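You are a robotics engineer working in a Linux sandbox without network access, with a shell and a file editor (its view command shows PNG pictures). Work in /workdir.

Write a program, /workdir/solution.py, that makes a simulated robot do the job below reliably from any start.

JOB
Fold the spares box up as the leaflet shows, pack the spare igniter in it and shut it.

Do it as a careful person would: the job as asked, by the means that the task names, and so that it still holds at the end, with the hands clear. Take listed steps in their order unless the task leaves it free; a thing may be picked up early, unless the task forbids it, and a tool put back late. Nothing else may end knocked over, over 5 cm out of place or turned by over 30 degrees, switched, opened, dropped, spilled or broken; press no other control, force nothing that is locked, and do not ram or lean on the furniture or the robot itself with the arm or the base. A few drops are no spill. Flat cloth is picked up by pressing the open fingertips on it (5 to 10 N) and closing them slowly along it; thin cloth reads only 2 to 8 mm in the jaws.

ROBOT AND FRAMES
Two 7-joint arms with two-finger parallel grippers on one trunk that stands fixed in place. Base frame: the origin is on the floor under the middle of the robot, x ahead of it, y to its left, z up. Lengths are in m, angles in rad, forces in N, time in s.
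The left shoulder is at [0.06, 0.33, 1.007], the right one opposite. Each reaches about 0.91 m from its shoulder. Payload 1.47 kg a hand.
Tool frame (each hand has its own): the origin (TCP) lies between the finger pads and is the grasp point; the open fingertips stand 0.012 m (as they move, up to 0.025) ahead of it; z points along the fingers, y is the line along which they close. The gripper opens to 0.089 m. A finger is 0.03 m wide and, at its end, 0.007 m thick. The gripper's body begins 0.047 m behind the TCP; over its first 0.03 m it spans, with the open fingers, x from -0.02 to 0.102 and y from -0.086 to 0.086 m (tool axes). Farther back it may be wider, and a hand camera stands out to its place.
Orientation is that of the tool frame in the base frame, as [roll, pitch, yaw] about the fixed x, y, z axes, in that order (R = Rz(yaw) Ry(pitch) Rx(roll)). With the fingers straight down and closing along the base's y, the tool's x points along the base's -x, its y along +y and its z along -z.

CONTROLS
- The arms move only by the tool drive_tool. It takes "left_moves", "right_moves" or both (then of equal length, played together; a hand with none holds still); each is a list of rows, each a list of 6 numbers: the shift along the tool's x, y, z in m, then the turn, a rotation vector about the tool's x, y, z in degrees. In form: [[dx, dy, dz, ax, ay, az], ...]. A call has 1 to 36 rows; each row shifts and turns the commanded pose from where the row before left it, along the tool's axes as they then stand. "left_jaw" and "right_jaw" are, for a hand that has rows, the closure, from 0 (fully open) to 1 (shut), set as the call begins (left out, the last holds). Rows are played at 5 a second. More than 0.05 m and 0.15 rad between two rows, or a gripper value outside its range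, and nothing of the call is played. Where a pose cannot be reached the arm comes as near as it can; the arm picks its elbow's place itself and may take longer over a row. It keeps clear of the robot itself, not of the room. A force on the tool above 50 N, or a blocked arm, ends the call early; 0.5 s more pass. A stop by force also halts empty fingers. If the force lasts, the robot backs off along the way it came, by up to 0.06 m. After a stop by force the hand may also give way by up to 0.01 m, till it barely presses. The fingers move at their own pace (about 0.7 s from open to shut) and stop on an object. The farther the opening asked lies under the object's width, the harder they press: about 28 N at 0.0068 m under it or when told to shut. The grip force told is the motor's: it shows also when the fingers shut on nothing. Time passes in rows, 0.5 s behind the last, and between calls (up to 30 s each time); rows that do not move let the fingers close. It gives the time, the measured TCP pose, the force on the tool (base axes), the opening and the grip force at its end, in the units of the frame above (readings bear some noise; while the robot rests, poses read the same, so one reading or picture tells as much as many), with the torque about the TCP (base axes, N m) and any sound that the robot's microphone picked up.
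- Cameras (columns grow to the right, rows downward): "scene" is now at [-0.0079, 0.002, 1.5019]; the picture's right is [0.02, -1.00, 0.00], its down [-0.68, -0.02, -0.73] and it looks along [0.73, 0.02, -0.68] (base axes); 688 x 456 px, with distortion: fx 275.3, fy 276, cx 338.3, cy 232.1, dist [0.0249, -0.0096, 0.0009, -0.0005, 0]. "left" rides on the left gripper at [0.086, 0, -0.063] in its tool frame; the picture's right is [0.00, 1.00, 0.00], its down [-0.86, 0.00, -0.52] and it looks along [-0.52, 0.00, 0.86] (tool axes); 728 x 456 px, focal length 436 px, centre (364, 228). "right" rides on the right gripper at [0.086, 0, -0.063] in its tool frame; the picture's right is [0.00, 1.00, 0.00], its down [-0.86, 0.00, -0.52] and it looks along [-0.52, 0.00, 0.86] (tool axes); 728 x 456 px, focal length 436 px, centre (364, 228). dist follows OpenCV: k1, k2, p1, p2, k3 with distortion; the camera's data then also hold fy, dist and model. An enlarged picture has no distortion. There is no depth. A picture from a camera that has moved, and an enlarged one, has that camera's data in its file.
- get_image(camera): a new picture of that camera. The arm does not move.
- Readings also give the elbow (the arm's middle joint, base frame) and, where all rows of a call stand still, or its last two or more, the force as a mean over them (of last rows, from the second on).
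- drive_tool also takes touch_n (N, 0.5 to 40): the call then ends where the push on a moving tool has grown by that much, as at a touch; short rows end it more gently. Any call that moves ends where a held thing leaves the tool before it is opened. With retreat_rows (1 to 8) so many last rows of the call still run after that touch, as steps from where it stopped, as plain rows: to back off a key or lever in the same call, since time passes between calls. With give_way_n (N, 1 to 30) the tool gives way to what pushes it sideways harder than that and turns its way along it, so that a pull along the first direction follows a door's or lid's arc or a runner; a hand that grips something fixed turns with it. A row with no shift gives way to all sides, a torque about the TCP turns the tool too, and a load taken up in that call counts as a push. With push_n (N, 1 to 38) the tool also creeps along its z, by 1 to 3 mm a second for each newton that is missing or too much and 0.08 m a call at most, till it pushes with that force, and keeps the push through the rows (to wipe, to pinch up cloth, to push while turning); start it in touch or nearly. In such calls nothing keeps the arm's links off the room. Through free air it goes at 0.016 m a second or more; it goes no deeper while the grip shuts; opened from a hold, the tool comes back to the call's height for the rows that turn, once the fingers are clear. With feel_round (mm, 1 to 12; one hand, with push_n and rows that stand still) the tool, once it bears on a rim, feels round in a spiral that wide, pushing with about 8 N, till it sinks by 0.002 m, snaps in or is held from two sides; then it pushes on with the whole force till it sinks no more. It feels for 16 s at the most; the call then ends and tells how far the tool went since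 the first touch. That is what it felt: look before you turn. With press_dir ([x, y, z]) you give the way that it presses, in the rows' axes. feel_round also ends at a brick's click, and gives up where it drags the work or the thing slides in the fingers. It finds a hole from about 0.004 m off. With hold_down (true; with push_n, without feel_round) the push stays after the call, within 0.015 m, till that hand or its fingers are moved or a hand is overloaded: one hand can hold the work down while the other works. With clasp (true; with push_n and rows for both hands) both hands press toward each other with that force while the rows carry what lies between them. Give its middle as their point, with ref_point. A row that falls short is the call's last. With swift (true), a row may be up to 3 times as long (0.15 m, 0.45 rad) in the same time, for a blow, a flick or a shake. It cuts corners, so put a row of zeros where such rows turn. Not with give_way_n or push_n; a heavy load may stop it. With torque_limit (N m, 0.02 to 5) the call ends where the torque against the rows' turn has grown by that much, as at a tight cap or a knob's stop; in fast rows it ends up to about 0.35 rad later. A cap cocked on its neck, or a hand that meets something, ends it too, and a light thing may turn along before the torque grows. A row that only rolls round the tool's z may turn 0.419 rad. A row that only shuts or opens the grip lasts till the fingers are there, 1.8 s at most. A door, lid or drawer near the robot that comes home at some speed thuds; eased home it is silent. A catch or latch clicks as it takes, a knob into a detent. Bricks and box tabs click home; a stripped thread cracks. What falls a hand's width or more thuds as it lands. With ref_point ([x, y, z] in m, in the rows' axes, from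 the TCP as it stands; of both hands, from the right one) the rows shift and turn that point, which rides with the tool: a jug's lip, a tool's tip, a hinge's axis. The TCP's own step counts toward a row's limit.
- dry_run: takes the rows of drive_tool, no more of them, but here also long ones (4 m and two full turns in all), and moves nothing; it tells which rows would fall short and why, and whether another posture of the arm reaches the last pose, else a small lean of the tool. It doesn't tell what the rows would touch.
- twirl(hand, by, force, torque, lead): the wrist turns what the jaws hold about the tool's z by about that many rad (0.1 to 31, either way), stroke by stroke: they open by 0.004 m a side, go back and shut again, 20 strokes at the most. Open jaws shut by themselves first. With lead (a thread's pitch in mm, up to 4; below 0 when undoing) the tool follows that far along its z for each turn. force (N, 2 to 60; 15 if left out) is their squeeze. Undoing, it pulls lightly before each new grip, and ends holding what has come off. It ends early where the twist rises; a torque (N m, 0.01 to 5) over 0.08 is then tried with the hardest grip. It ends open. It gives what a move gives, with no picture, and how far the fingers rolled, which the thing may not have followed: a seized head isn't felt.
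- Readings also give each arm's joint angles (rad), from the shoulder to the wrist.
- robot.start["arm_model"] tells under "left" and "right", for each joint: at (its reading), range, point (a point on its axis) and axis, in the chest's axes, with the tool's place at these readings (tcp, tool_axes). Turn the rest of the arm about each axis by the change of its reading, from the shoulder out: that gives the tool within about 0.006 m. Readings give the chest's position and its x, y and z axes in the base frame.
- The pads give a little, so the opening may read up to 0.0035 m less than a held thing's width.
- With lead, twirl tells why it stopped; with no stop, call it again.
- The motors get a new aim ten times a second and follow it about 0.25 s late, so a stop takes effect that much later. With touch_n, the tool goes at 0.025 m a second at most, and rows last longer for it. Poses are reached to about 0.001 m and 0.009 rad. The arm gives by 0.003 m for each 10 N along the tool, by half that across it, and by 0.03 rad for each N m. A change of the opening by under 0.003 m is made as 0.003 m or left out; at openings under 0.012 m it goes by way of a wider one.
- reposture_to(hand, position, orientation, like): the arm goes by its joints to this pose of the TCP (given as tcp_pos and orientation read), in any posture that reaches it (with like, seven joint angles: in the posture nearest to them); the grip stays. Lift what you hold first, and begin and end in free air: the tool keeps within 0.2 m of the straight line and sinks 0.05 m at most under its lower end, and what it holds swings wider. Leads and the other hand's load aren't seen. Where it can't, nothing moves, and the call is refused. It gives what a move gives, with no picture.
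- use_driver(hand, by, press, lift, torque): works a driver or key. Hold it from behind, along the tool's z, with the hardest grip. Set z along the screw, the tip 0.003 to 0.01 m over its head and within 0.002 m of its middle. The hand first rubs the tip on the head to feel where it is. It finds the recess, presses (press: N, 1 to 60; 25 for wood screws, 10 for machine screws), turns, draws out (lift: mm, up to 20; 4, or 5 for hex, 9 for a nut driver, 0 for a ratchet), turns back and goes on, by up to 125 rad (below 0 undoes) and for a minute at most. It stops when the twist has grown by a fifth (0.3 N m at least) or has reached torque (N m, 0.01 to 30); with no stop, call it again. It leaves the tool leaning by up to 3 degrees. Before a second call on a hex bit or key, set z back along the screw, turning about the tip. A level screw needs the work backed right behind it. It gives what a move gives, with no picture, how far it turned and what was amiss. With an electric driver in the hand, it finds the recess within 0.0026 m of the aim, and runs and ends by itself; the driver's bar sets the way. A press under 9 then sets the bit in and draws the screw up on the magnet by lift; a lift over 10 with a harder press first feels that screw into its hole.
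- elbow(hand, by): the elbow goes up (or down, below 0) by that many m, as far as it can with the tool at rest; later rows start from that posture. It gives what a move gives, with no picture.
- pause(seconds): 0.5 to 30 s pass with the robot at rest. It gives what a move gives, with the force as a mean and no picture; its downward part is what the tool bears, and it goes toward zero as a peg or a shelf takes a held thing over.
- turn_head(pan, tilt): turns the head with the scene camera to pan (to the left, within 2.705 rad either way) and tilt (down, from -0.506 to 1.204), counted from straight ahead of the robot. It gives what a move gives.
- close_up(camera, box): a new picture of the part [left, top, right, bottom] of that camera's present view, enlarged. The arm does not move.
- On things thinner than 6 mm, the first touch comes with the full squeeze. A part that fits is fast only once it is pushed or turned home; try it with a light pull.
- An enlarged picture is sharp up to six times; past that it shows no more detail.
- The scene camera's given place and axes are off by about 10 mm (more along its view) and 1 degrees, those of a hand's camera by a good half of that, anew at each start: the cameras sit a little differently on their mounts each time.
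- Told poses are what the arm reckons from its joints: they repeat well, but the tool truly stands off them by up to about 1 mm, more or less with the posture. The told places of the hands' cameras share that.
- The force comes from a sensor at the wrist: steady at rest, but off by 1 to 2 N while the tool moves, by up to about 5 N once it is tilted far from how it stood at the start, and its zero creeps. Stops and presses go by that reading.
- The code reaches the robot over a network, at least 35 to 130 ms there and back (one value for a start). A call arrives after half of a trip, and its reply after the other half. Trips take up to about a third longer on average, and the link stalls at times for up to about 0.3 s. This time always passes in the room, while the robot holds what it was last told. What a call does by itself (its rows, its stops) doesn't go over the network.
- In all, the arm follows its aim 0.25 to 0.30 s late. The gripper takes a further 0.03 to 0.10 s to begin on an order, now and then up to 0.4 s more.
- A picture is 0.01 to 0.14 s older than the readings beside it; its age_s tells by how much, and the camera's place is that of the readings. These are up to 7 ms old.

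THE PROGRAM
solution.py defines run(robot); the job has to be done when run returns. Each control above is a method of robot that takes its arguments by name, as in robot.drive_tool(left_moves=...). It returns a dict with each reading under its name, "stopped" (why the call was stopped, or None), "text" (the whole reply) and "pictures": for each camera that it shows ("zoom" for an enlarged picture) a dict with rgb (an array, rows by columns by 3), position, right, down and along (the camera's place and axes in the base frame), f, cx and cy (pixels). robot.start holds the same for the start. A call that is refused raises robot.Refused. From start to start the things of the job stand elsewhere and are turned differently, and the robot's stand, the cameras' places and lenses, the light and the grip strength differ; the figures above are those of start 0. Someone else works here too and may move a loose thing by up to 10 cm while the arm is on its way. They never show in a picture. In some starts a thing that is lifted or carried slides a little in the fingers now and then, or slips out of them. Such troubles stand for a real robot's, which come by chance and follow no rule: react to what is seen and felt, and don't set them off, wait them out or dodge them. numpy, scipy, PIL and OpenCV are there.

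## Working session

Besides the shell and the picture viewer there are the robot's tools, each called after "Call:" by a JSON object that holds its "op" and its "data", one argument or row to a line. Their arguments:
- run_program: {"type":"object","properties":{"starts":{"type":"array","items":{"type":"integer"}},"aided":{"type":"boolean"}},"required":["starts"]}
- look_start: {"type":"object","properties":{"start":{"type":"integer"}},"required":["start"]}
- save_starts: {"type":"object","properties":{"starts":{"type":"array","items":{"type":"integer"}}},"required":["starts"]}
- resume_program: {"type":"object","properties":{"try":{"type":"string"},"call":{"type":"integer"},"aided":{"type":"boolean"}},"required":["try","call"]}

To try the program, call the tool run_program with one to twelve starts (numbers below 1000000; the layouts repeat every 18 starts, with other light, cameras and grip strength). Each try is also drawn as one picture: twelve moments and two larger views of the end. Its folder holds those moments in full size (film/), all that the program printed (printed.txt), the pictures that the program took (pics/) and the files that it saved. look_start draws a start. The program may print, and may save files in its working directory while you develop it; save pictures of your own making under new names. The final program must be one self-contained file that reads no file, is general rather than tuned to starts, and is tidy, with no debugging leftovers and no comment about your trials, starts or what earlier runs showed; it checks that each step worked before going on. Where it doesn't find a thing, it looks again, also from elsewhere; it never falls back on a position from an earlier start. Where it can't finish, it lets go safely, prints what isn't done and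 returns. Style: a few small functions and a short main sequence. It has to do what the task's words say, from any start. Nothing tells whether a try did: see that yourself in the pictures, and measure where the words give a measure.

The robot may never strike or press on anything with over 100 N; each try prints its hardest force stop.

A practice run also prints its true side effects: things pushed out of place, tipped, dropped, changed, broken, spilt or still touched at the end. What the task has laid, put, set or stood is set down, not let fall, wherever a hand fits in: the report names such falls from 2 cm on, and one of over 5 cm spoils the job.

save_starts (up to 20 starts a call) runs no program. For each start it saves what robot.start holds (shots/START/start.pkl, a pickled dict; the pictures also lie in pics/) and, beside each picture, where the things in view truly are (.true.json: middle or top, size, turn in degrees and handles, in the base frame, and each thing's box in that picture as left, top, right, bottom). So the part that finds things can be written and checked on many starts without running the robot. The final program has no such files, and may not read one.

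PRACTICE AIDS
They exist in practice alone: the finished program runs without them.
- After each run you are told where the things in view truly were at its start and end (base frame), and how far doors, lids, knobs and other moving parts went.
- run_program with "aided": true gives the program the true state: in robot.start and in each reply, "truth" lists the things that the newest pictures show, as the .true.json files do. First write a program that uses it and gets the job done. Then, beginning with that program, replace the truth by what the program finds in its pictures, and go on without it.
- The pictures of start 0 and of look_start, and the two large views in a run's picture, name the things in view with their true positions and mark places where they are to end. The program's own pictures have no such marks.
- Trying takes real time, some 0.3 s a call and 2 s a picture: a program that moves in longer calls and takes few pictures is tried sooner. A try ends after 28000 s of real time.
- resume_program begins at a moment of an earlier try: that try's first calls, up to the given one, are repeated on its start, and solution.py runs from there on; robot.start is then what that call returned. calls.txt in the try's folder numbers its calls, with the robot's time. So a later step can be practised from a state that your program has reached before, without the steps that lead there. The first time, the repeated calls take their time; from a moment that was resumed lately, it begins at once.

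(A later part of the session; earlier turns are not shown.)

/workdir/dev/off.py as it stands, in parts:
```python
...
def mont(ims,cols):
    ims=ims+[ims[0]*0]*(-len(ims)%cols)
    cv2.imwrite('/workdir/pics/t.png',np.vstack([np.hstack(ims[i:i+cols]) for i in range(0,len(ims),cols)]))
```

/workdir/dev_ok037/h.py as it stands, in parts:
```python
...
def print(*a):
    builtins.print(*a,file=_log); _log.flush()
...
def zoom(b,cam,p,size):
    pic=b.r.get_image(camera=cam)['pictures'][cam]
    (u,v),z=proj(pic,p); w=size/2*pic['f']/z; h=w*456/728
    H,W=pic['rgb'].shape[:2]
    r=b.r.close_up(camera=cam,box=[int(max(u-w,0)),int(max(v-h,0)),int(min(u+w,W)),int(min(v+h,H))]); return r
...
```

```bash
cd /workdir && cat src/e_*.py src/g_*.py
```

```text
# ---------------------------------------------------------------- getting ready

def clear_the_view(job):
    """Take both arms aside into a posture that suits the work, and face the bench."""
    for hand in job.hands:
        hand.go(pose(hand.home()[:3, 3], hand.aim()[:3, :3]), OPEN)
        hand.untwist()
    job.call("turn_head", pan=0.0, tilt=0.92)
    job.scene = job.robot.get_image(camera="scene")["pictures"]["scene"]


def find_blank(job):
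    """Find the flat blank, and from the way it lies give the hands their roles."""
    for view in job.views():
        box, _, share = fit_box(view, search_box(view, job.box, {}, range(0, 360, 4)), {}, rise=0.05)
        if share > 0.5:
            job.box = box @ np.diag([np.sign(box[0, 0]), 1, 1, 1])
            job.fore, job.aft = (job.right, job.left) if job.box[1, 1] > 0 else (job.left, job.right)
            return
    raise Trouble("the blank is not to be seen")


def calibrate(job):
    """Correct the scene camera by looking at the blank with a hand's camera from two sides."""
    for _ in range(3):
        x, y, z = apply(job.box, [0, 0.05, 0])
        hand = job.left if y > 0 else job.right
        views = []
        for facing, ahead in ((1, 0.04), (1, 0.18), (-1, -0.12)):
            tip = [min(x, 0.5), y + ahead, z + 0.27]
            hand.go([job.to_box(tool(tip, camera=camera, opening=OPEN))
                     for camera in ([(1, 0)] if facing < 0 else []) + [(0, facing)]], OPEN)
            views.append(hand.view())
        job.go_home()
        scene = job.view(np.array([x, y, z]), 0.26)
        box, _, share = fit_box(scene, job.box, {}, rise=0.03)
        if share > 0.5 and np.linalg.norm(box[:2, 3] - job.box[:2, 3]) < 0.015:
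            job.box, correction = align_cameras(views, scene, box)
            job.correction = correction @ job.correction
            return
        find_blank(job)
    raise Trouble("the blank did not lie still")


def pressing(job, hand, along, height):
    """A shut hand over a place on the blank's middle line."""
    tip = apply(job.box, [0, along, height])
    return job.to_box(tool(tip, hand.lean_to_reach(tip), (0, hand.side)))


def feel_level(job):
    """Touch the blank to learn the bench's true height."""
    hand = job.left if job.box[1, 3] > 0 else job.right
    job.arrive({hand: pressing(job, hand, 0, 0.04)}, {hand: 0})
    hand.touch(0.08)
    corners = apply(hand.at(), [[x, y, SHUT_TIP] for x in (-0.015, 0.015) for y in (-0.006, 0.006)])
    rise = pose((corners[:, 2].min() - CARD + 0.001) * UP)
    job.box, job.correction = rise @ job.box, rise @ job.correction
    job.go_home()
    job.look()


def off_stand(job):
    """How far the box is from its stand, as a multiple of what is good enough."""
    shift, turn = twist(job.stand, job.box)
    return max(abs(shift[0]) / 0.005, abs(shift[1]) / 0.012, abs(turn[2]) / 2)


def drag(job):
    """Press on the blank near both its ends and slide it a hand's width, at most, toward its stand."""
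    def outermost(*choices):
        on_bench = job.bench.room(apply(job.box, [[0, along, 0] for along in choices])) > 0.02
        return choices[on_bench.argmax()]

    places = {job.aft: outermost(0.25, 0.18, 0.09),
              job.fore: 0 if job.angles["front"] else outermost(-0.135, -0.09, 0)}
    job.arrive({hand: pressing(job, hand, along, 0.02) for hand, along in places.items()},
               dict.fromkeys(job.hands, 0))
    for hand in job.hands:
        hand.touch()
    for hand in job.hands:
        hand.bear(10 * UP, tries=3)
    tips = [hand.tip() for hand in job.hands]
    share = min(1.12, 0.11 / np.linalg.norm(apply(job.stand, tips) - apply(job.box, tips), axis=1).max())
    way = np.linalg.inv(job.box) @ [between(job.box, job.stand, part) for part in np.linspace(0, share, 4)]
    job.go({hand: way @ hand.aim() for hand in job.hands}, step=0.005, turn=3, touch_n=35)
    job.box = between(job.box, job.stand, 0.85 * share)
    job.go({hand: shifted(hand.at(), 0.02 * UP) for hand in job.hands}, step=0.006)
    job.leave()


def front_grip(height=0.02):
    return tool([0, CARD - HALF_DEPTH, height])


def take_front_wall(job):
    """Pinch the middle of the finished front wall with the aft hand."""
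    job.fore.go(tool([0, -0.3, 0.12], (0, -20)))
    job.arrive({job.aft: front_grip(0.07)}, {job.aft: 0.038})
    job.lower({job.aft: front_grip()})
    if not 0.007 < job.aft.grip(0) < 0.012:
        raise Trouble("the front wall is not between the fingers")


def release_front_wall(job):
    job.aft.grip(0.038)
    job.aft.go(front_grip(0.07), step=0.02)


def slide_tray(job):
    """Take a box whose lid no longer lies flat back to its stand by the front wall."""
    take_front_wall(job)
    job.box = job.stand
    job.aft.go(front_grip(), step=0.008, turn=2)
    release_front_wall(job)
    job.leave()


def move_to_stand(job):
    for _ in range(12):
        if off_stand(job) < 1:
            return
        if job.angles["back"]:
            slide_tray(job)
        else:
            drag(job)
        job.look()
    raise Trouble("the box would not slide to its stand")


def alike(one, other):
    """Whether two places of the igniter are the same, as far as the fingers care."""
    return np.linalg.norm(one[:2, 3] - other[:2, 3]) < 0.015 and abs(one[:2, 0] @ other[:2, 0]) > cos(12)


def grasp_of(job, hand, igniter):
    """The hand's pose round the igniter, turned and tilted so that its bulk has room."""
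    place, length = igniter[:3, 3], igniter[:2, 0]
    outward = unit(place[:2] - [0.06, 0.33 * hand.side])
    bulk = [[0.108, 0, -0.07], [0, 0.08, -0.05], [0, -0.08, -0.05], [-0.05, 0, -0.25]]
    options = []
    for camera in (length, -length):
        for tilt in (0, 15, 30) if camera @ outward > -0.4 else ():
            grasp = tool(place + (0.008 + 0.015 * sin(tilt)) * UP,
                         hand.lean_to_reach(place) - tilt * camera, camera, 0.044)
            room = np.minimum(job.bench.room(apply(grasp, bulk)), 0.025).sum()
            options.append((room + 0.005 * camera @ outward - 0.0004 * tilt, job.to_box(grasp)))
    return max(options, key=lambda option: option[0])[1]


def pick_igniter(job, hand, igniter):
    """Take the igniter by its long sides, making sure from close above that it still lies there."""
    for _ in range(6):
        grasp = grasp_of(job, hand, igniter)
        hand.go(hand.way_to(shifted(grasp, 0.1 * UP)), 0.075)
        hand.go(shifted(grasp, 0.045 * UP), step=0.02)
        seen = igniter_in(hand.view())
        if seen is not None and alike(seen, igniter):
            if not hand.go(grasp, touch_n=4, step=0.005) and 0.028 < hand.grip(0) < 0.055:
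                return
            hand.grip(0.075)
            seen = None
        hand.go(shifted(grasp, 0.1 * UP), step=0.02)
        if seen is None:
            job.go_home()
            seen = job.find_igniter(igniter[:3, 3])
        igniter = seen
    raise Trouble("the fingers did not get round the igniter")


def holding(hand, tip):
    """The hand's pose that holds the igniter level, with its length along X."""
    return tool(tip, (-np.degrees(np.arcsin(hand.aim()[2, 0])), 0), opening=0.044)


def carry_igniter(hand, way):
    """Carry the igniter along the way and set it down. If it lands on something, take it back."""
    hand.shift(0.03 * UP, step=0.015)
    way = [hand.aim(), *hand.way_to(way[0]), *way[1:]]
    for poses in (way, way[::-1]):
        hand.go(poses, step=0.025, turn=5)
        held = hand.told("opening")
        if held < 0.025:
            raise Trouble("the igniter slipped from the fingers")
        hand.touch(0.08, 4)
        if hand.tip()[2] < 0.035:
            break
    hand.grip(held + 0.018)
    hand.shift(0.1 * UP, step=0.02)


def park_igniter(job):
    """Put the igniter where it is out of the way and the fore hand can fetch it."""
    boxes = [between(job.box, job.stand, share) for share in np.linspace(0, 1, 6)]
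    spot = None
    for _ in range(6):
        igniter = job.find_igniter(spot)
        place = igniter[:3, 3]
        spot = choose_spot(job.bench, place, [job.fore.side], boxes, job.stand)
        if alike(igniter, pose(spot)):
            return place
        hand = job.fore
        if spare_reach(job.fore.side, place) < min(0, spare_reach(job.aft.side, place)):
            hand = job.aft
            spot = choose_spot(job.bench, place, [1, -1], [job.box])
        try:
            pick_igniter(job, hand, igniter)
            carry_igniter(hand, [job.to_box(holding(hand, spot + 0.04 * UP))])
        except Trouble:
            let_go(job)
        job.go_home()
    raise Trouble("the igniter could not be put aside")


def let_go(job):
    """Put down or release whatever the hands have, and draw them back a little."""
    for hand in job.hands:
        opening = hand.told("opening")
        if hand.holds:
            if opening > 0.028:
                hand.shift(-0.08 * UP, touch_n=2, step=0.004)
            hand.grip(min(opening + 0.025, OPEN))
    job.go({hand: hand.at() @ pose(-0.04 * UP) for hand in job.hands}, step=0.01)


# ---------------------------------------------------------------- the job

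def get_ready(job):
    """Find everything, put the igniter aside and slide the blank to where it is folded."""
    clear_the_view(job)
    find_blank(job)
    calibrate(job)
    feel_level(job)
    job.bench = Bench(job.survey(), job.box)
    job.stand = choose_stand(job.bench, job.box)
    job.spot = park_igniter(job)
    move_to_stand(job)


def back_off(job):
    """Take the hands out of the work, ready to begin afresh."""
    let_go(job)
    job.leave()
    job.go_home()
    for hand in job.hands:
        hand.untwist()


def carry_out(job, action, arguments, expected):
    """Do a step and see whether its creases stand as expected. If not, do it again."""
    for _ in range(3):
        trouble = None
        try:
            if job.spot is not None and off_stand(job) > 3:
                move_to_stand(job)
            action(job, *arguments)
            job.leave()
            job.angles.update(expected)
        except Trouble as error:
            trouble = error
            back_off(job)
        job.look(*expected)
        astray = [name for name, angle in expected.items() if abs(job.angles[name] - angle) > 18]
        if not trouble and not astray:
            job.angles.update(expected)
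            return
    raise trouble or Trouble(f"not standing as it should: {', '.join(astray)}")


STEPS = [
    ("lay the blank ready", get_ready, (), {}),
    ("fold the near side up", fold_side, (-1, "near side"), {"near side": 85}),
    ("fold the far side up", fold_side, (1, "far side"), {"far side": 85}),
    ("fold the near back ear in", fold_ear, (-1, 1), {"near back ear": 87}),
    ("fold the far back ear in", fold_ear, (1, 1), {"far back ear": 87}),
    ("fold the near front ear in", fold_ear, (-1, -1), {"near front ear": 87}),
    ("fold the far front ear in", fold_ear, (1, -1), {"far front ear": 87}),
    ("roll the front wall over the ears", roll_front, (), {"front": 90, "top": 90, "inner": 90}),
    ("seat the tabs in their slots", seat_tabs, (), {"front": 90, "near side": 89, "far side": 89}),
    ("fold the back wall up", crease_back, (), {"back": 40}),
    ("fold the wings and the flap in", fold_wings_and_flap, (),
     {"back": 42, "near wing": 92, "far wing": 92, "flap": 55}),
    ("pack the igniter", pack_igniter, (), {}),
    ("shut the lid", shut_lid, (), {"back": 90, "lid": 90, "flap": 90}),
]


def run(robot):
    job = Job(robot)
    steps = list(STEPS)
    try:
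        while steps:
            carry_out(job, *steps[0][1:])
            steps.pop(0)
    except Trouble as trouble:
        print(f"Stopped because {trouble}. Not done: {'; '.join(step[0] for step in steps)}.")
    try:
        if steps:
            let_go(job)
        job.go_home()
    except Trouble as trouble:
        print(f"The hands could not be taken away because {trouble}.")
```

```bash
cd /workdir && cat src/f_*.py
```

```text
# ---------------------------------------------------------------- folding

def hold_floor(job, out):
    """Pin the box's floor to the bench with the aft hand, against a push from the side out."""
    job.aft.touch()
    job.aft.bear(23 * UP - 2 * out, tries=7)


def feel_edge(hand, out):
    """Slide a fingertip in along the bench until it presses firmly on the card's edge."""
    for _ in range(14):
        push, lift = hand.force() @ out, hand.force()[2]
        if push > 9:
            return
        hand.shift(np.clip((lift - 3) * 0.00025, -0.0007, 0.0007) * UP
                   - np.clip((11 - push) * 0.0005, 0.0008, 0.002) * out)
    raise Trouble("the finger did not feel the card's edge")


def pry_up(job, out, edge, width, angle, finger):
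    """Catch a flat panel's edge on the fore hand's pad and lift it until it stays off the bench.

    edge is the edge's distance from the box's middle, width that from the crease that gives,
    and finger(distance, height) the hand's pose.
    """
    def lifted(a):
        return (0.002 + width * sin(a)) * UP - width * (1 - cos(a) + min(a / 14, 1) / 14) * out

    fore, aft = job.fore, job.aft
    fore.touch()
    height = fore.tip(out)[2]
    hold_floor(job, out)
    fore.go(finger(edge + 0.004, height - 0.0005), step=0.003)
    feel_edge(fore, out)
    found, pinned = fore.tip(out) @ out, aft.tip()
    fore.go([shifted(fore.aim(), lifted(a)) for a in np.linspace(0, angle, 9)[1:]], step=0.002)
    fore.go([shifted(fore.aim(), 0.7 * width * out - 0.013 * UP), finger(edge + 0.007, 0.003)], step=0.006)
    job.box = job.box @ pose((found - edge + (aft.tip() - pinned) @ out) * out)


def release_floor(job):
    job.aft.go(shifted(job.aft.at(), 0.012 * UP), step=0.005)


def fold_side(job, s, name):
    """Fold the near (s = -1) or far (1) side up, well past upright since it springs back."""
    fore, out = job.fore, np.array([s, 0, 0])

    def finger(distance, height, late=0):
        return pad([s * distance, -0.014 - 0.015 * late, height], out, (6 * s, -14 * late), (0, -1))

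    def pushing(a):
        radius = np.interp(a, [80, 95], [0.048, 0.039])
        inset = np.interp(a, [45, 80], [0.0045, 0.001])
        overlap = np.interp(a, [0, 40, 80, 95], [0.006, 0.009, 0.009, 0])
        return finger(HALF_WIDTH + CARD / 2 * sin(a) + radius * cos(a) - inset,
                      CARD / 2 * (1 - cos(a)) + radius * sin(a) - overlap, np.interp(a, [50, 100], [0, 1]))

    job.arrive({fore: finger(0.145, 0.012), job.aft: tool([-0.02 * s, 0.016, 0.02], (0, 27), (0, 1))},
               {fore: OPEN, job.aft: 0})
    if job.angles[name] < 15:
        pry_up(job, out, HALF_WIDTH + 0.048, 0.048, 40, finger)
    else:
        hold_floor(job, out)
        fore.go(finger(0.141, 0.003), step=0.006)
    fore.go([pushing(a) for a in (10, 20, 30, 40, 50, 60, 70, 80, 95, 110, 125, 135, 141)], step=0.003)
    for a in range(143, 154, 2):
        if not 2 < np.linalg.norm(fore.force()) < 8:
            break
        fore.go(pushing(a))
    felt = np.linalg.norm(fore.force()) > 2
    job.wait(SET_TIME)
    fore.go([pushing(a) for a in (135, 120, 105, 90)]
            + [shifted(pushing(90), 0.02 * out + lift * UP) for lift in (0, 0.03)], step=0.01)
    release_floor(job)
    if not felt:
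        raise Trouble(f"the {name} slipped off the finger")


def fold_ear(job, s, e):
    """Fold a side's front (e = -1) or back (1) ear in while the other hand pinches that side."""
    pusher, keeper = (job.fore, job.aft) if e < 0 else (job.aft, job.fore)

    def pushing(a, gap=0.0, height=0.024):
        along, normal = np.array([-s * sin(a), e * cos(a)]), np.array([s * cos(a), e * sin(a)])
        finger = max(np.abs(normal) @ [0.006, 0.015], np.abs(normal) @ [0.013, 0.008])
        place = [s * 0.0885, e * 0.063] + 0.037 * along + (CARD / 2 + finger + gap) * normal
        return tool([*place, height], (0, 15 * e), (0, e))

    pinch = tool([s * 0.0878, -e * 0.018, 0.016], (5 * s, -20 * e), (0, -e))
    job.arrive({keeper: shifted(pinch, 0.05 * UP), pusher: pushing(-20, 0.008, 0.07)},
               {keeper: 0.033, pusher: 0})
    job.lower({keeper: pinch, pusher: pushing(-20, 0.008)})
    if not 0.001 < keeper.grip(0) < 0.005:
        raise Trouble("the side is not between the fingers")
    pusher.go([pushing(a) for a in (0, 20, 40, 60, 80, 100, 120, 135, 148)], step=0.008)
    job.wait(SET_TIME)
    pusher.go([*map(pushing, (130, 110, 90)), pushing(75, 0.008), pushing(75, 0.008, 0.07)], step=0.012)
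    keeper.grip(0.033)
    keeper.shift(0.05 * UP, step=0.02)


def raise_front(job):
    """Bend the front wall's creases, so that it stands off the bench. The aft hand stays pressing."""
    fore, out = job.fore, np.array([0, -1, 0])

    def finger(distance, height):
        return pad([0, -distance, height], out, (0, -6), (1, 0))

    def pushing(a):
        return finger(HALF_DEPTH + CARD / 2 * sin(a) + 0.101 * cos(a) - np.interp(a, [0, 30], [0.004, 0.007]),
                      CARD / 2 + 0.101 * sin(a) - np.interp(a, [0, 20, 60], [0.008, 0.012, 0.02]))

    bent = job.angles["front"] + job.angles["top"] > 15
    job.arrive({fore: finger(0.19, 0.06) if bent else finger(0.18, 0.012),
                job.aft: tool([0, 0.026, 0.02], (0, 38))}, {fore: OPEN, job.aft: 0})
    if bent:
        hold_floor(job, out)
        return
    pry_up(job, out, HALF_DEPTH + 0.101, 0.055, 55, finger)
    fore.go([pushing(a) for a in (6, 13, 20, 30, 40, 50, 60, 70, 80)], step=0.004)
    fore.go([pushing(60), pushing(45), finger(0.19, 0.06)], step=0.015)


def squeeze_front(job):
    """Pinch the front wall's layers together, pulling inward while the tabs drag. Tells their thickness."""
    fore = job.fore
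    fore.grip(0)
    job.aft.bear(22 * UP)
    fore.bear([0, 0, 0])
    for pull in ([0, 6, 0], [0, 12, 0], [0, 12, -4], [0, 12, -4], [0, 15, -6], [0, 15, -6]):
        if fore.told("opening") < 0.0097:
            break
        fore.bear(pull, tries=2)
    fore.bear([0, 0, 0])
    return fore.told("opening")


def roll_front(job):
    """Push the front wall up, its top over and the inner wall down, and squeeze the layers together."""
    fore = job.fore

    def finger(y, height, lean=15, opening=0.05):
        return pad([0.03, y - HALF_DEPTH, height], [0, 1, 0], (0, -lean), (1, 0), opening)

    raise_front(job)
    fore.go(finger(-0.125, 0.1), step=0.03)
    fore.go(finger(-0.12, 0.045), 0.05, step=0.02)
    fore.go([finger(-0.012 - 0.085 * cos(a), 0.085 * sin(a)) for a in (35, 50, 65, 80, 90)], step=0.008)
    over = [finger(0.005 + 0.038 * cos(a) - 0.012 * sin(a), WALL + 0.038 * sin(a))
            for a in range(75, -1, -15)]
    down = [finger(0.043, 0.035, 8), finger(0.043, 0.026, 0), finger(0.034, 0.018, 0, 0.036)]
    fore.go(over + down, step=0.006)
    fore.grip(0.0375)
    fore.go(finger(0.032, 0.0055, 0, 0.036), step=0.004)
    fore.grip(0.028)
    fore.go(finger(0.024, 0.0055, 0, 0.027), step=0.004)
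    layers = squeeze_front(job)
    fore.grip(0.033)
    fore.go(shifted(fore.at(), 0.07 * UP), step=0.02)
    release_floor(job)
    if not 0.007 < layers < 0.011:
        raise Trouble("the inner wall did not come down against the front wall")


def seat_tabs(job):
    """Press on the front wall's top until the inner wall's tabs click into their slots."""
    fore = job.fore
    job.arrive({fore: front_grip(0.065)}, {fore: 0})
    fore.touch()
    for force in (8, 16, 24):
        fore.bear(force * UP, tries=3)
    job.wait(SET_TIME)
    fore.go(shifted(fore.at(), 0.012 * UP), step=0.005)
    if job.clicks < 2:
        raise Trouble("the tabs did not click home")


def crease_back(job):
    """Fold the back wall up by tipping the tray over it, and set the tray down again."""
    def tipped(a):
        return np.linalg.inv(folded({"back": a})["back"]) @ front_grip()

    take_front_wall(job)
    job.aft.go([tipped(a) for a in (*range(10, 81, 10), 86)], step=0.02, turn=6)
    job.wait(SET_TIME)
    job.aft.go([tipped(a) for a in range(80, -1, -10)], step=0.03, turn=6)
    release_front_wall(job)


def flap_grip(back, flap, gap=0.0):
    """The hand's pose round the flap, reaching in from the flap's free edge."""
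    hand = turn_about(np.zeros(3), [-90, 0, 0]) @ tool([0, 0, gap])
    return folded({"back": back, "flap": flap})["flap"] @ shifted(hand, [0, 0.247, CARD / 2])


def fold_wing(job, s, back):
    """Sweep a wing of the lid in with the side of the fore hand's fingers."""
    fore, lid = job.fore, folded({"back": back})["lid"]
    axis, beside = np.array([sin(15), cos(15)]), np.array([-cos(15), sin(15)])

    def finger(edge):
        x, z = edge - 0.015 * beside
        return lid @ tool([s * (0.082 + x), 0.188, CARD / 2 + z], (15 * s, 6))

    def pushing(a, gap=0.0):
        along, late = np.array([cos(a), sin(a)]), np.interp(a, [60, 80], [0, 1])
        inset = np.interp(a, [0, 8, 40, 70], [0.002, 0.004, 0.003, 0]) - gap
        on_edge = 0.041 * along - 0.013 * axis + inset * beside
        on_face = 0.03 * along + CARD / 2 * np.array([sin(a), -cos(a)])
        return finger((1 - late) * on_edge + late * on_face)

    fore.go(finger(np.array([0.052, 0.05])), 0)
    fore.go([finger(np.array([0.052, 0])), pushing(0, 0.012)], step=0.015)
    free = fore.force()
    stages = 0, 4, 8, 15, 25, 35, 45, 60, 70, 80, 95, 110, 125, 140, 150, 163
    fore.go([pushing(a) for a in stages], step=0.003)
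    felt = np.linalg.norm(fore.force() - free) > 1.2
    job.wait(SET_TIME)
    fore.go([pushing(a) for a in range(145, 80, -15)] + [finger(np.array([0.045, 0.06]))], step=0.01)
    if not felt:
        raise Trouble("a wing slipped off the finger")


def fold_wings_and_flap(job):
    """Hold the lid by its flap, fold the wings in, then bend the flap only so far that it stays springy."""
    aft, back, flap = job.aft, job.angles["back"] + 5, job.angles["flap"]
    job.look()
    aft.go([shifted(aft.aim(), 0.12 * UP), shifted(flap_grip(back, flap, 0.07), 0.05 * UP),
            flap_grip(back, flap, 0.06)], OPEN)
    aft.go(flap_grip(back, flap), step=0.02)
    if not 0.001 < aft.grip(0) < 0.005:
        raise Trouble("the flap is not between the fingers")
    aft.go(flap_grip(55, 0), step=0.01, turn=5)
    for s in (-1, 1):
        fold_wing(job, s, 55)
    job.fore.go(tool([0, -0.25, 0.14], (0, -20)))
    aft.go([flap_grip(55, a) for a in (20, 40, 60, 80, 95)], step=0.01, turn=5)
    job.wait(SET_TIME)
    aft.go(flap_grip(52, 57), step=0.01, turn=6)
    aft.grip(0.047)
    aft.go(flap_grip(52, 57, 0.05), step=0.02)
    aft.go([shifted(aft.aim(), 0.08 * UP), tool([0, 0.3, 0.24], (0, 10))])


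def pack_igniter(job):
    """Fetch the igniter, carry it low over the front wall and set it on the box's floor."""
    def packed(igniter):
        return np.abs(apply(np.linalg.inv(job.box), igniter[:3, 3])[:2]).max() < 0.03

    fore, high = job.fore, WALL + 0.023
    job.go_home()
    igniter = job.find_igniter(job.spot)
    if packed(igniter):
        return
    pick_igniter(job, fore, igniter)
    job.look()
    way = [0, -0.135, 0.035], [0, -0.12, high], [0, 0, high]
    carry_igniter(fore, [holding(fore, tip) for tip in way])
    job.go_home()
    job.look()
    if not packed(job.find_igniter(job.box[:3, 3])):
        raise Trouble("the igniter does not lie on the box's floor")


def astride(gape):
    """The open hand with one finger behind the back wall and one on the lid, which is open by gape."""
    lean = gape + np.degrees(np.arcsin((0.013 * cos(gape) + 0.002) / 0.092))
    return pad([0, 0.0688, 0.037], [0, 1, 0], (0, lean), (1, 0))


def prodding(y, z, lean):
    """The shut hand, coming from the front, with the leading edge of its fingertips at y and z."""
    return tool([0, y - 0.015 * cos(lean), z - 0.015 * sin(lean)], (0, -lean), (0, -1))


def swing_lid(job):
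    """Stand the back wall up and bring the lid over, while the fore hand keeps the box from sliding."""
    def behind(back, lid, distance, lean=50, gap=0.0):
        under = gap + 0.0035 * abs(sin(back + lid + lean))
        point = apply(folded({"back": back, "lid": lid})["lid"], [0, 0.115 + distance, -under])
        return pad(point, [0, -1, 0], (0, lean), (1, 0), OPEN + 0.007)

    if job.angles["lid"] < 20:
        way = [behind(38, 0, 0.112, gap=0.01), behind(50, 0, 0.112), behind(60, 1, 0.111),
               behind(70, 2, 0.11), behind(80, 3, 0.108), behind(90, 5, 0.105),
               behind(90, 15, 0.098, 51), behind(90, 25, 0.092, 52), behind(90, 35, 0.086, 52)]
    else:
        way = [shifted(astride(62), [0, 0.06, -0.01]), shifted(astride(62), [0, 0.02, -0.008]), astride(62)]
    fore, aft, backstop = job.fore, job.aft, prodding(-0.069, 0.035, 35)
    job.go({fore: shifted(backstop, [0, -0.05, 0.1]), aft: shifted(way[0], [0, 0.05, 0.08])},
           {fore: 0, aft: OPEN})
    job.look()
    job.go({fore: [shifted(backstop, [0, -0.02, 0]), backstop],
            aft: [shifted(way[0], [0, 0.03, 0.02]), way[0]]}, step=0.02)
    aft.go(way[1:], step=0.008)
    aft.go([astride(gape) for gape in (45, 40, 35, 30, 24)], step=0.005, turn=3)
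    fore.shift([0, -0.04, 0], step=0.015)


def tuck_flap(job, flap):
    """Bend the flap in by that angle and lower the lid. Tells whether it slid behind the front wall."""
    def steering(angle, gape=25, gap=0.0):
        _, y, z = apply(folded({"back": 90, "lid": 90 - gape, "flap": angle})["flap"], [0, 0.263, -gap])
        return prodding(y + 0.004, z, 15)

    fore, aft, ready = job.fore, job.aft, steering(55, gap=0.012)
    fore.go([shifted(ready, [0, -0.03, 0]), ready], step=0.015)
    fore.go([steering(angle) for angle in np.linspace(55, flap, 6)], step=0.003)
    job.go({fore: [steering(flap, gape) for gape in (22, 19, 16)],
            aft: [astride(gape) for gape in (21, 18, 15)]}, step=0.003, turn=2)
    fore.shift([0, -0.06, 0.03], step=0.015)
    free = aft.force()[2]
    for gape in (11, 7, 3, -1):
        aft.go(astride(gape), step=0.003, turn=2)
        if aft.force()[2] > free + 4.2:
            aft.go([astride(gape) for gape in (15, 20, 24)], step=0.003, turn=2)
            return False
    return True


def shut_lid(job):
    """Bring the lid over, tuck its flap in and see that it stays shut without a hand on it."""
    swing_lid(job)
    if any(tuck_flap(job, flap) for flap in (107, 114, 121)):
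        job.wait(SET_TIME)
    job.aft.shift([0, 0.009, 0.03], step=0.003)
    job.aft.shift(0.08 * UP, step=0.02)
    job.go_home()
    job.angles.update(back=88, lid=90, flap=90)
    job.look("back", "lid")
    if job.angles["back"] + job.angles["lid"] < 172:
        raise Trouble("the lid stands ajar")
```

```bash
cd /workdir && cat dev/harness.py dev/off.py dev/st.sh dev/mk.sh dev/sum.sh dev/t17.py dev/t18.py
```

```text
# ======== dev harness
import builtins, pickle as _pk, traceback as _tb
np.set_printoptions(precision=1,suppress=True,linewidth=200)
_log=open('log.txt','w')
def L(*a): builtins.print(*a,file=_log); _log.flush()
SH={'back wall':'BW','lid':'LID','right back ear':'rbe','left back ear':'lbe','right front ear':'rfe','left front ear':'lfe','right lid wing':'rw','left lid wing':'lw','right side':'RS','left side':'LS','lid flap':'flap','front wall':'FW','wall top':'WT','inner wall':'IW'}
OTHER={}; PREV={}; N=[0]; TR={}; JOB=[]
def tr_ang():
    now={v:round(TR[k]['now']) for k,v in SH.items() if k in TR}; ch={v:a for v,a in now.items() if abs(a-PREV.get(v,0))>1}; PREV.update(ch)
    return ' '.join(f'{v}={a}' for v,a in ch.items())
def tr_box(job):
    b=TR.get('spares box')
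    if not b: return ''
    yaw=np.degrees(np.arctan2(-job.box[0,1],job.box[1,1]))
    return 'err %s %.1f'%((job.box[:3,3]-np.array(b['centre'])+[0,0,0.0012])*1000,(yaw-b['yaw']+180)%360-180)+(' tilt %s'%b['tilt'] if b.get('tilt') else '')
class Spy:
    def __init__(s,r): s._r=r; s.start=r.start; s.Refused=r.Refused
    def __getattr__(s,k):
        def f(**kw):
            N[0]+=1; r=getattr(s._r,k)(**kw)
            if 'truth' in r:
                TR.clear(); TR.update({t['name'].replace('spares box ',''):t for t in r['truth']})
                for n_,t in TR.items():
                    if n_ not in SH and 'spare' not in n_ and n_!='inside' and 'centre' in t:
                        c=np.array(t['centre'])
                        if n_ in OTHER and np.linalg.norm(c-OTHER[n_]['centre'])>0.0015: L('  !!MOVED',N[0],n_,(c-OTHER[n_]['centre'])*1000)
                        OTHER[n_]=t
            st=r.get('stopped'); fr=[x for x in _tb.extract_stack() if x.name not in('f','go','call','w','<module>','go_checked','play')][-2:]
            where='%s:%d'%(fr[-1].name,fr[-1].lineno) if fr[-1].name not in('shift','grip','touch','bear','wait') else '%s<%s:%d'%(fr[-1].name,fr[-2].name,fr[-2].lineno)
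            if st and ('as much as' not in st or where.startswith('drag:')): L('  !!STOP',N[0],where,st[:130])
            for l in r['text'].split('\n'):
                if any(w in l for w in('short','heard','clear of')): L('  !!',N[0],where,l[:170])
            if 'left_tcp_pos' in r and JOB:
                j=JOB[0]; R=j.box[:3,:3].T
                L('    .',N[0],where,'F',R@r[j.fore.name+'_contact_force'],'A',R@r[j.aft.name+'_contact_force'],'o %.1f %.1f'%(r[j.fore.name+'_opening']*1000,r[j.aft.name+'_opening']*1000),tr_ang(),'|',np.array(r[j.fore.name+'_joint angles']),np.array(r[j.aft.name+'_joint angles']))
                for h in j.hands:
                    q=np.array(r[h.name+'_joint angles']); bad=q[5]<0.1 or abs(q[1]*np.sin(q[2]))>0.8 or abs(q[6])>2.9 or abs(q[0])>2.9 or abs(q[2])>2.9 or abs(q[4])>2.9
                    if bad and not PREV.get(h.name): L('  !!POSTURE',N[0],where,'fore' if h is j.fore else 'aft',q)
                    PREV[h.name]=bad
            return r
        return f
def wrap(owner,name,after):
    fn=getattr(owner,name) if owner else globals()[name]
    def w(*a,**k):
        try: r=fn(*a,**k)
        except Trouble as e:
            if not getattr(e,'seen',0): L('  !!TROUBLE',N[0],name,e); e.seen=1
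            raise
        after(r,*a); return r
    if owner: setattr(owner,name,w)
    else: globals()[name]=w
    return w
_init=Job.__init__
def _i(s,r): _init(s,r); JOB[:]=[s]
Job.__init__=_i
def state(j): return dict(box=j.box.tolist(),stand=j.stand.tolist(),angles={k:float(v) for k,v in j.angles.items()},corr=j.correction.tolist(),clicks=j.clicks,spot=None if j.spot is None else j.spot.tolist(),fore=j.fore.name)
def mark(name,j):
    L('== %s call %d t %.0f'%(name,N[0],j.reading['t']),tr_box(j),j.box[:3,3]*1000,'q',*[np.array(h.told('joint angles')) for h in j.hands][:2*JOINTS]); open('states.txt','a').write(repr((N[0],name,state(j)))+'\n')
JOINTS=0
for n in('clear_the_view','find_blank','calibrate','feel_level','park_igniter','move_to_stand'): wrap(None,n,lambda r,j,*a,n=n:mark(n,j))
wrap(None,'carry_out',lambda r,j,act,args,e:mark(act.nm+str(args),j))
for n in('pick_igniter','carry_igniter'): wrap(None,n,lambda r,*a,n=n:L('  ',n,r))
for i,s_ in enumerate(STEPS):
    w_=wrap(None,s_[1].__name__,lambda *a:0); w_.nm=s_[1].__name__; STEPS[i]=(s_[0],w_)+s_[2:]
wrap(None,'locate_box',lambda r,v,b,a,c:L('   fit q %.2f'%r[2],{k:int(r[1][k]) for k in c} if c else ''))
wrap(Job,'look',lambda r,j,*c:L('   look',N[0],tr_box(j),*(('off',twist(j.stand,j.box)[0][:2]*1000,'%.1f'%twist(j.stand,j.box)[1][2]) if j.bench else ())))
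def _ig(r,j,near):
    g=TR.get('spare igniter'); L('   igniter',N[0],r[:2,3]*1000,*(['err',(r[:2,3]-g['centre'][:2])*1000,'%.0f'%((np.degrees(np.arctan2(r[1,0],r[0,0]))-g['yaw']+90)%180-90)] if g else []))
wrap(Job,'find_igniter',_ig)
wrap(None,'igniter_in',lambda r,v:v.eye[2]<1.2 and L('   handcam',None if r is None else r[:2,3]*1000))
def hand_boxes(o):
    h=o/2; t=float(tip_length(o)); w=0.052+0.034*o/OPEN
    return [(-.015,.015,h,h+.013,-.02,t-.007),(-.015,.015,-h-.013,-h,-.02,t-.007),(-.015,.015,h,h+.006,0,t),(-.015,.015,-h-.006,-h,0,t),(-.013,.013,-w,w,-.09,-.036),(-.028,.028,-.052,.052,-.1,-.047),(-.036,.036,-.052,.052,-.155,-.1),(-.057,-.033,-.02,.02,-.12,-.083),(.073,.108,-.014,.014,-.1,-.066),(.033,.08,-.006,.006,-.13,-.09),(-.045,.045,-.045,.045,-.23,-.155),(-.07,.07,-.07,.07,-.32,-.23)]
def box_pts(bx): return np.concatenate([np.stack(np.meshgrid(*[np.linspace(b[2*i],b[2*i+1],max(2,int((b[2*i+1]-b[2*i])/0.02)+1)) for i in range(3)]),-1).reshape(-1,3) for b in bx])
def clear(TA,ja,TB,jb):
    best=(9,0)
    for T1,j1,T2,j2 in((TA,ja,TB,jb),(TB,jb,TA,ja)):
        p=apply(np.linalg.inv(T2)@T1,box_pts(hand_boxes(j1)))
        for k,b in enumerate(hand_boxes(j2)):
            b=np.array(b); e=np.maximum(b[0::2]-p,p-b[1::2]); d=np.linalg.norm(np.maximum(e,0),axis=1)+np.minimum(e.max(1),0); best=min(best,(d.min(),k))
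    return best
def _off(r,j,*a):
    for h in j.hands:
        d=np.linalg.norm(h.measured()[:3,3]-h.target[:3,3])
        if d>0.02: L('  !!OFF',N[0],h.name,'%.0f'%(d*1000))
wrap(Job,'play',_off)
_go=Job.go
def go_checked(s,ways,openings=None,**kw):
    P=sweep([[h.target,*map(s.to_base,np.reshape(ways.get(h,h.aim()),(-1,4,4)))] for h in s.hands],0.04,10); o=[max(h.told('opening'),(openings or {}).get(h,0)) for h in s.hands]
    worst=min([clear(a,o[0],b,o[1]) for a,b in list(zip(*P))[1:] if np.linalg.norm(a[:3,3]-b[:3,3])<0.3],default=(9,0))
    if worst[0]<0.003: L('  !!CLEAR',N[0]+1,'%.0f mm part %d'%(worst[0]*1000,worst[1]))
    for n_,t in OTHER.items():
        B=np.linalg.inv(nudged(pose(t['centre']),0,0,t['yaw']+(90 if n_=='leaflet' and 0 else 0))); w=(9,)
        for p,oo,h in zip(P,o,s.hands):
            if h in ways:
                for T in p[1:]:
                    q=apply(B@T,box_pts(hand_boxes(oo))); e=np.abs(q)-np.array(t['size'])/2; e[:,1]=np.maximum(e[:,1],0.85*(-0.0965+0.6*(q[:,2]+0.1325)-q[:,1])) if n_=='leaflet' else e[:,1]; w=min(w,((np.linalg.norm(np.maximum(e,0),axis=1)+np.minimum(e.max(1),0)).min(),h.name))
        if w[0]<0.015: L('  !!NEAR',N[0]+1,n_,'%.0f'%(w[0]*1000),w[1],[x.name for x in _tb.extract_stack()][-4:-1])
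    return _go(s,ways,openings,**kw)
Job.go=go_checked
_run=run
def run(robot):
    try: _run(Spy(robot))
    except Exception: L(_tb.format_exc()); raise
    L('END',N[0],tr_ang())
def resume(robot,st,call):
    N[0]=call; r=Spy(robot); r.start=dict(r.start,pictures=r.get_image(camera='scene')['pictures']); j=Job(r)
    j.box,j.stand,j.correction=map(np.array,(st['box'],st['stand'],st['corr'])); j.angles.update(st['angles']); j.clicks=st['clicks']; j.spot=None if st['spot'] is None else np.array(st['spot'])
    if st['fore']=='left': j.fore,j.aft=j.left,j.right
    j.bench=Bench(j.survey(),j.box)
    return j
def finish(j,first):
    for s_ in STEPS:
        if s_[1].nm==first or first is None: first=None; carry_out(j,*s_[1:])
    j.go_home(); L('END',N[0],tr_ang())
import pickle,json,time,sys,glob
for f in sorted(glob.glob('/workdir/src/[a-d]_*.py')): exec(open(f).read())
np.set_printoptions(precision=1,suppress=True,linewidth=170)
def undist(p):
    if 'dist' not in p: return p
    K=np.array([[p['f'],0,p['cx']],[0,p['fy'],p['cy']],[0,0,1]]); K2=K.copy(); K2[1,1]=p['f']; K2[:2]*=2
    m=cv2.initUndistortRectifyMap(K,np.array(p['dist']),None,K2,(1376,912),cv2.CV_32FC1)
    return dict(p,rgb=cv2.remap(p['rgb'],*m,cv2.INTER_CUBIC),f=2*p['f'],cx=2*p['cx'],cy=2*p['cy'])
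def loadpic(f):
    p=json.load(open(f.replace('.png','.json'))); p['rgb']=cv2.imread(f)[...,::-1].copy(); return undist(p)
def shot(s):
    return undist(pickle.load(open(f'/workdir/shots/{s}/start.pkl','rb'))['pictures']['scene']),{a['name']:a for a in json.load(open(f'/workdir/shots/{s}/pics/000_scene.true.json'))['things']}
def yaw_of(B): return np.degrees(np.arctan2(-B[0,1],B[1,1]))
def draw(v,faces=None,c=None,r=(250,350),z=1):
    im=np.zeros(MAP_CELLS+(3,),'u1'); im[v.card]=(60,100,140); im[v.mat]=(40,90,30); im[v.blue]=(255,60,0); im[~v.plain]//=2
    if faces is not None:
        P=v.cells(np.vstack(faces)[v.rim(faces)])
        if c is None: c=P.mean(0)
        for q in P: cv2.circle(im,(int(round(q[1])),int(round(q[0]))),1,(255,255,255),-1)
    if c is not None:
        im=cv2.getRectSubPix(im,(2*r[1],2*r[0]),(float(int(c[1]))+.5,float(int(c[0]))+.5))
    return cv2.resize(im[::-1,::-1],None,fx=z,fy=z,interpolation=cv2.INTER_AREA)
def mont(ims,cols):
    ims=ims+[ims[0]*0]*(-len(ims)%cols)
    cv2.imwrite('/workdir/pics/t.png',np.vstack([np.hstack(ims[i:i+cols]) for i in range(0,len(ims),cols)]))
#!/bin/bash
# st.sh run call -> dev/st.py with the last state at or before call
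cd /workdir; python3 - "$1" "$2" <<'PY'
import ast,sys
S=[ast.literal_eval(l) for l in open(f'runs/{sys.argv[1]}/states.txt')]
s=[x for x in S if x[0]<=int(sys.argv[2])][-1]; print(s[:2]); open('dev/st.py','w').write('ST=%r\nCALL=%s\n'%(s[2],sys.argv[2]))
PY
#!/bin/bash
# mk.sh final | dev [extra.py]
cd /workdir; if [ "$1" = final ]; then cat src/[a-g]_*.py > solution.py; else shift; cat src/[a-g]_*.py dev/harness.py "$@" > solution.py; fi; python3 -m py_compile solution.py; wc -l solution.py
#!/bin/bash
# sum.sh RUNPREFIX
cd /workdir; for x in runs/$1*; do echo "## $x $(grep -c 'held thing' $x/log.txt) held-stops; $(grep to_stand $x/log.txt | grep == | cut -c18-95 | tr '\n' ';')"; grep -E '!!|END|Error' $x/log.txt | grep -v -E "POSTURE|held thing|click${2}" | cut -c1-${W:-150} | head -${H:-14}; grep -v '^$' $x/printed.txt | tail -3; done
exec(open('/workdir/dev/off.py').read())
import os
rows=[];ims=[]
for s in sorted(map(int,os.listdir('shots'))):
    p,T=shot(s); b=T.get('spares box'); g=T.get('spare igniter')
    if not b: print(s,'no box'); continue
    v=View(p,0.74); B=nudged(pose([*b['centre'][:2],0.74]),0,0,b['yaw'])
    lens=np.array([[p["f"],0,p["cx"]],[0,p["f"],p["cy"]],[0,0,1]]); grid=np.c_[[0,0.001,0],[0.001,0,0],np.r_[MAP_CORNER,0.74]-v.eye]
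    flat=cv2.GaussianBlur(cv2.warpPerspective(p['rgb'],lens@v.camera[:3,:3].T@grid,MAP_CELLS[::-1],flags=cv2.INTER_LINEAR|cv2.WARP_INVERSE_MAP).astype('f4'),(0,0),1)
    sh=v.shape(box_faces(B,{})); inner=morph(sh,cv2.MORPH_ERODE,61); ring=morph(sh,cv2.MORPH_DILATE,121)&~morph(sh,cv2.MORPH_DILATE,61)
    sat=(flat.max(2)-flat.min(2))/(flat.max(2)+1)
    c=flat[inner&(sat>0.25)]; m=flat[ring&(flat[...,1]>1.15*flat[...,0])&(sat>0.3)]
    cm,mm=np.median(c,0),np.median(m,0)
    bl=flat[v.blue&(np.hypot(*(np.indices(MAP_CELLS)-to_cells(g['centre'])[:,None,None]))<80)] if g else []
    bm=np.median(bl,0) if len(bl) else np.full(3,np.nan)
    rows.append([s,cm[0],cm[0]/cm[1],cm[0]/cm[2],mm[1],mm[1]/mm[0],mm[1]/mm[2],bm[2]/bm[1],bm[2]/bm[0],len(bl),b['centre'][0],b['centre'][1],b['yaw']])
R=np.array(rows); np.set_printoptions(precision=2)
for k,n in enumerate('s cardR r/g r/b matG g/r g/b b/g b/r nblue'.split()):
    if k: o=np.argsort(R[:,k]); o=o[~np.isnan(R[o,k])]; print(n,R[o[:4],k],R[o[:4],0].astype(int),'med %.2f'%np.nanmedian(R[:,k]),R[o[-3:],k],R[o[-3:],0].astype(int))
for l in (0,3,9): print(R[R[:,0]%18==l][:,[0,10,11,12]])
print('---')
a=R[:,2]*R[:,5]/1.88; b=R[:,3]*(R[:,5]/R[:,6])/(1.88/1.24); 
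for n,x,y in(('r/g',R[:,2],a),('r/b',R[:,3],b),('b/g',R[:,7],R[:,7]*R[:,6]/1.24)): print(n,'raw sd %.3f'%np.nanstd(x),'balanced sd %.3f'%np.nanstd(y),np.nanmin(y),np.nanmax(y))
print(np.corrcoef(np.log(R[:,[1,2,3,4,5,6]]).T))
for l in range(0,18,3): print(l,R[R[:,0]%18==l][:,5],R[R[:,0]%18==l][:,6])
exec(open('/workdir/dev/off.py').read())
ims=[]
for s in (2009,2045,2006,2022,2038,2004,2049,2007,2027):
    p,T=shot(s); v=View(p,0.74); ims.append(draw(v,c=to_cells([0.6,0.05]),r=(350,600),z=0.4))
mont(ims,3)
```

```bash
cd /workdir && ls runs | tail -12 && ls runs/062_start2004 runs/062_start2004/pics | head -70; cat dev/mont.py; nproc
```

```text
053_start28
054_start26
055_start26
056_start21
057_start21
058_start21
062_start2004
062_start2009
062_start2027
062_start2038
062_start2045
062_start2049
runs/062_start2004:
calls.txt
film
film.png
log.txt
pics
printed.txt
solution.py
states.txt

runs/062_start2004/pics:
000_left.json
000_left.png
000_right.json
000_right.png
000_scene.json
000_scene.png
008_scene.json
008_scene.png
009_zoom.json
009_zoom.png
011_left.json
011_left.png
014_left.json
014_left.png
017_left.json
017_left.png
020_zoom.json
020_zoom.png
023_zoom.json
023_zoom.png
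030_zoom.json
030_zoom.png
031_zoom.json
031_zoom.png
032_zoom.json
032_zoom.png
036_right.json
036_right.png
051_zoom.json
051_zoom.png
053_zoom.json
053_zoom.png
070_zoom.json
070_zoom.png
072_zoom.json
072_zoom.png
088_zoom.json
088_zoom.png
090_zoom.json
090_zoom.png
106_zoom.json
106_zoom.png
108_zoom.json
108_zoom.png
123_zoom.json
123_zoom.png
125_zoom.json
125_zoom.png
127_zoom.json
127_zoom.png
156_zoom.json
156_zoom.png
157_zoom.json
157_zoom.png
159_zoom.json
159_zoom.png
179_zoom.json
179_zoom.png
181_zoom.json
import sys,glob
from PIL import Image,ImageDraw
# usage: mont.py run pattern [cols] [scale] [first] [last]
d=sorted(glob.glob('/workdir/runs/*'))[-1] if sys.argv[1]=='-' else glob.glob(f'/workdir/runs/{sys.argv[1]}*')[0]
fs=sorted(f for p in sys.argv[2].split(',') for f in glob.glob(f'{d}/{p}') if '/000_' not in f)
cols=int(sys.argv[3]) if len(sys.argv)>3 else 2
sc=float(sys.argv[4]) if len(sys.argv)>4 else 1
if len(sys.argv)>5: fs=fs[int(sys.argv[5]):int(sys.argv[6]) if len(sys.argv)>6 else None]
ims=[Image.open(f).convert('RGB') for f in fs]
w=int(max(i.size[0] for i in ims)*sc);h=int(max(i.size[1] for i in ims)*sc)
o=Image.new('RGB',(w*cols,h*((len(ims)+cols-1)//cols)))
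for k,(i,f) in enumerate(zip(ims,fs)):
    i=i.resize((int(i.size[0]*sc),int(i.size[1]*sc)),Image.LANCZOS); ImageDraw.Draw(i).text((3,3),f.split('/')[-1],fill=(255,255,0))
    o.paste(i,((k%cols)*w,(k//cols)*h))
o.save('/workdir/pics/t.png'); print(len(fs),o.size)
2
```

```bash
cd /workdir && cat > dev/t19.py <<'E'
exec(open('/workdir/dev/off.py').read())
ims=[]
for r in ('062_start2004','062_start2027','062_start2009','062_start2045'):
    fs=sorted(glob.glob(f'runs/{r}/pics/*zoom.png'))
    f=[x for x in fs if int(x.split('/')[-1][:3])>120][3]
    print(f); im=cv2.imread(f); print(im.shape); ims.append(cv2.resize(im,(640,420)))
mont(ims,2)
E
python3 dev/t19.py
```

```text
runs/062_start2004/pics/156_zoom.png
(452, 688, 3)
runs/062_start2027/pics/141_zoom.png
(452, 688, 3)
runs/062_start2009/pics/140_zoom.png
(452, 688, 3)
runs/062_start2045/pics/140_zoom.png
(452, 688, 3)
```

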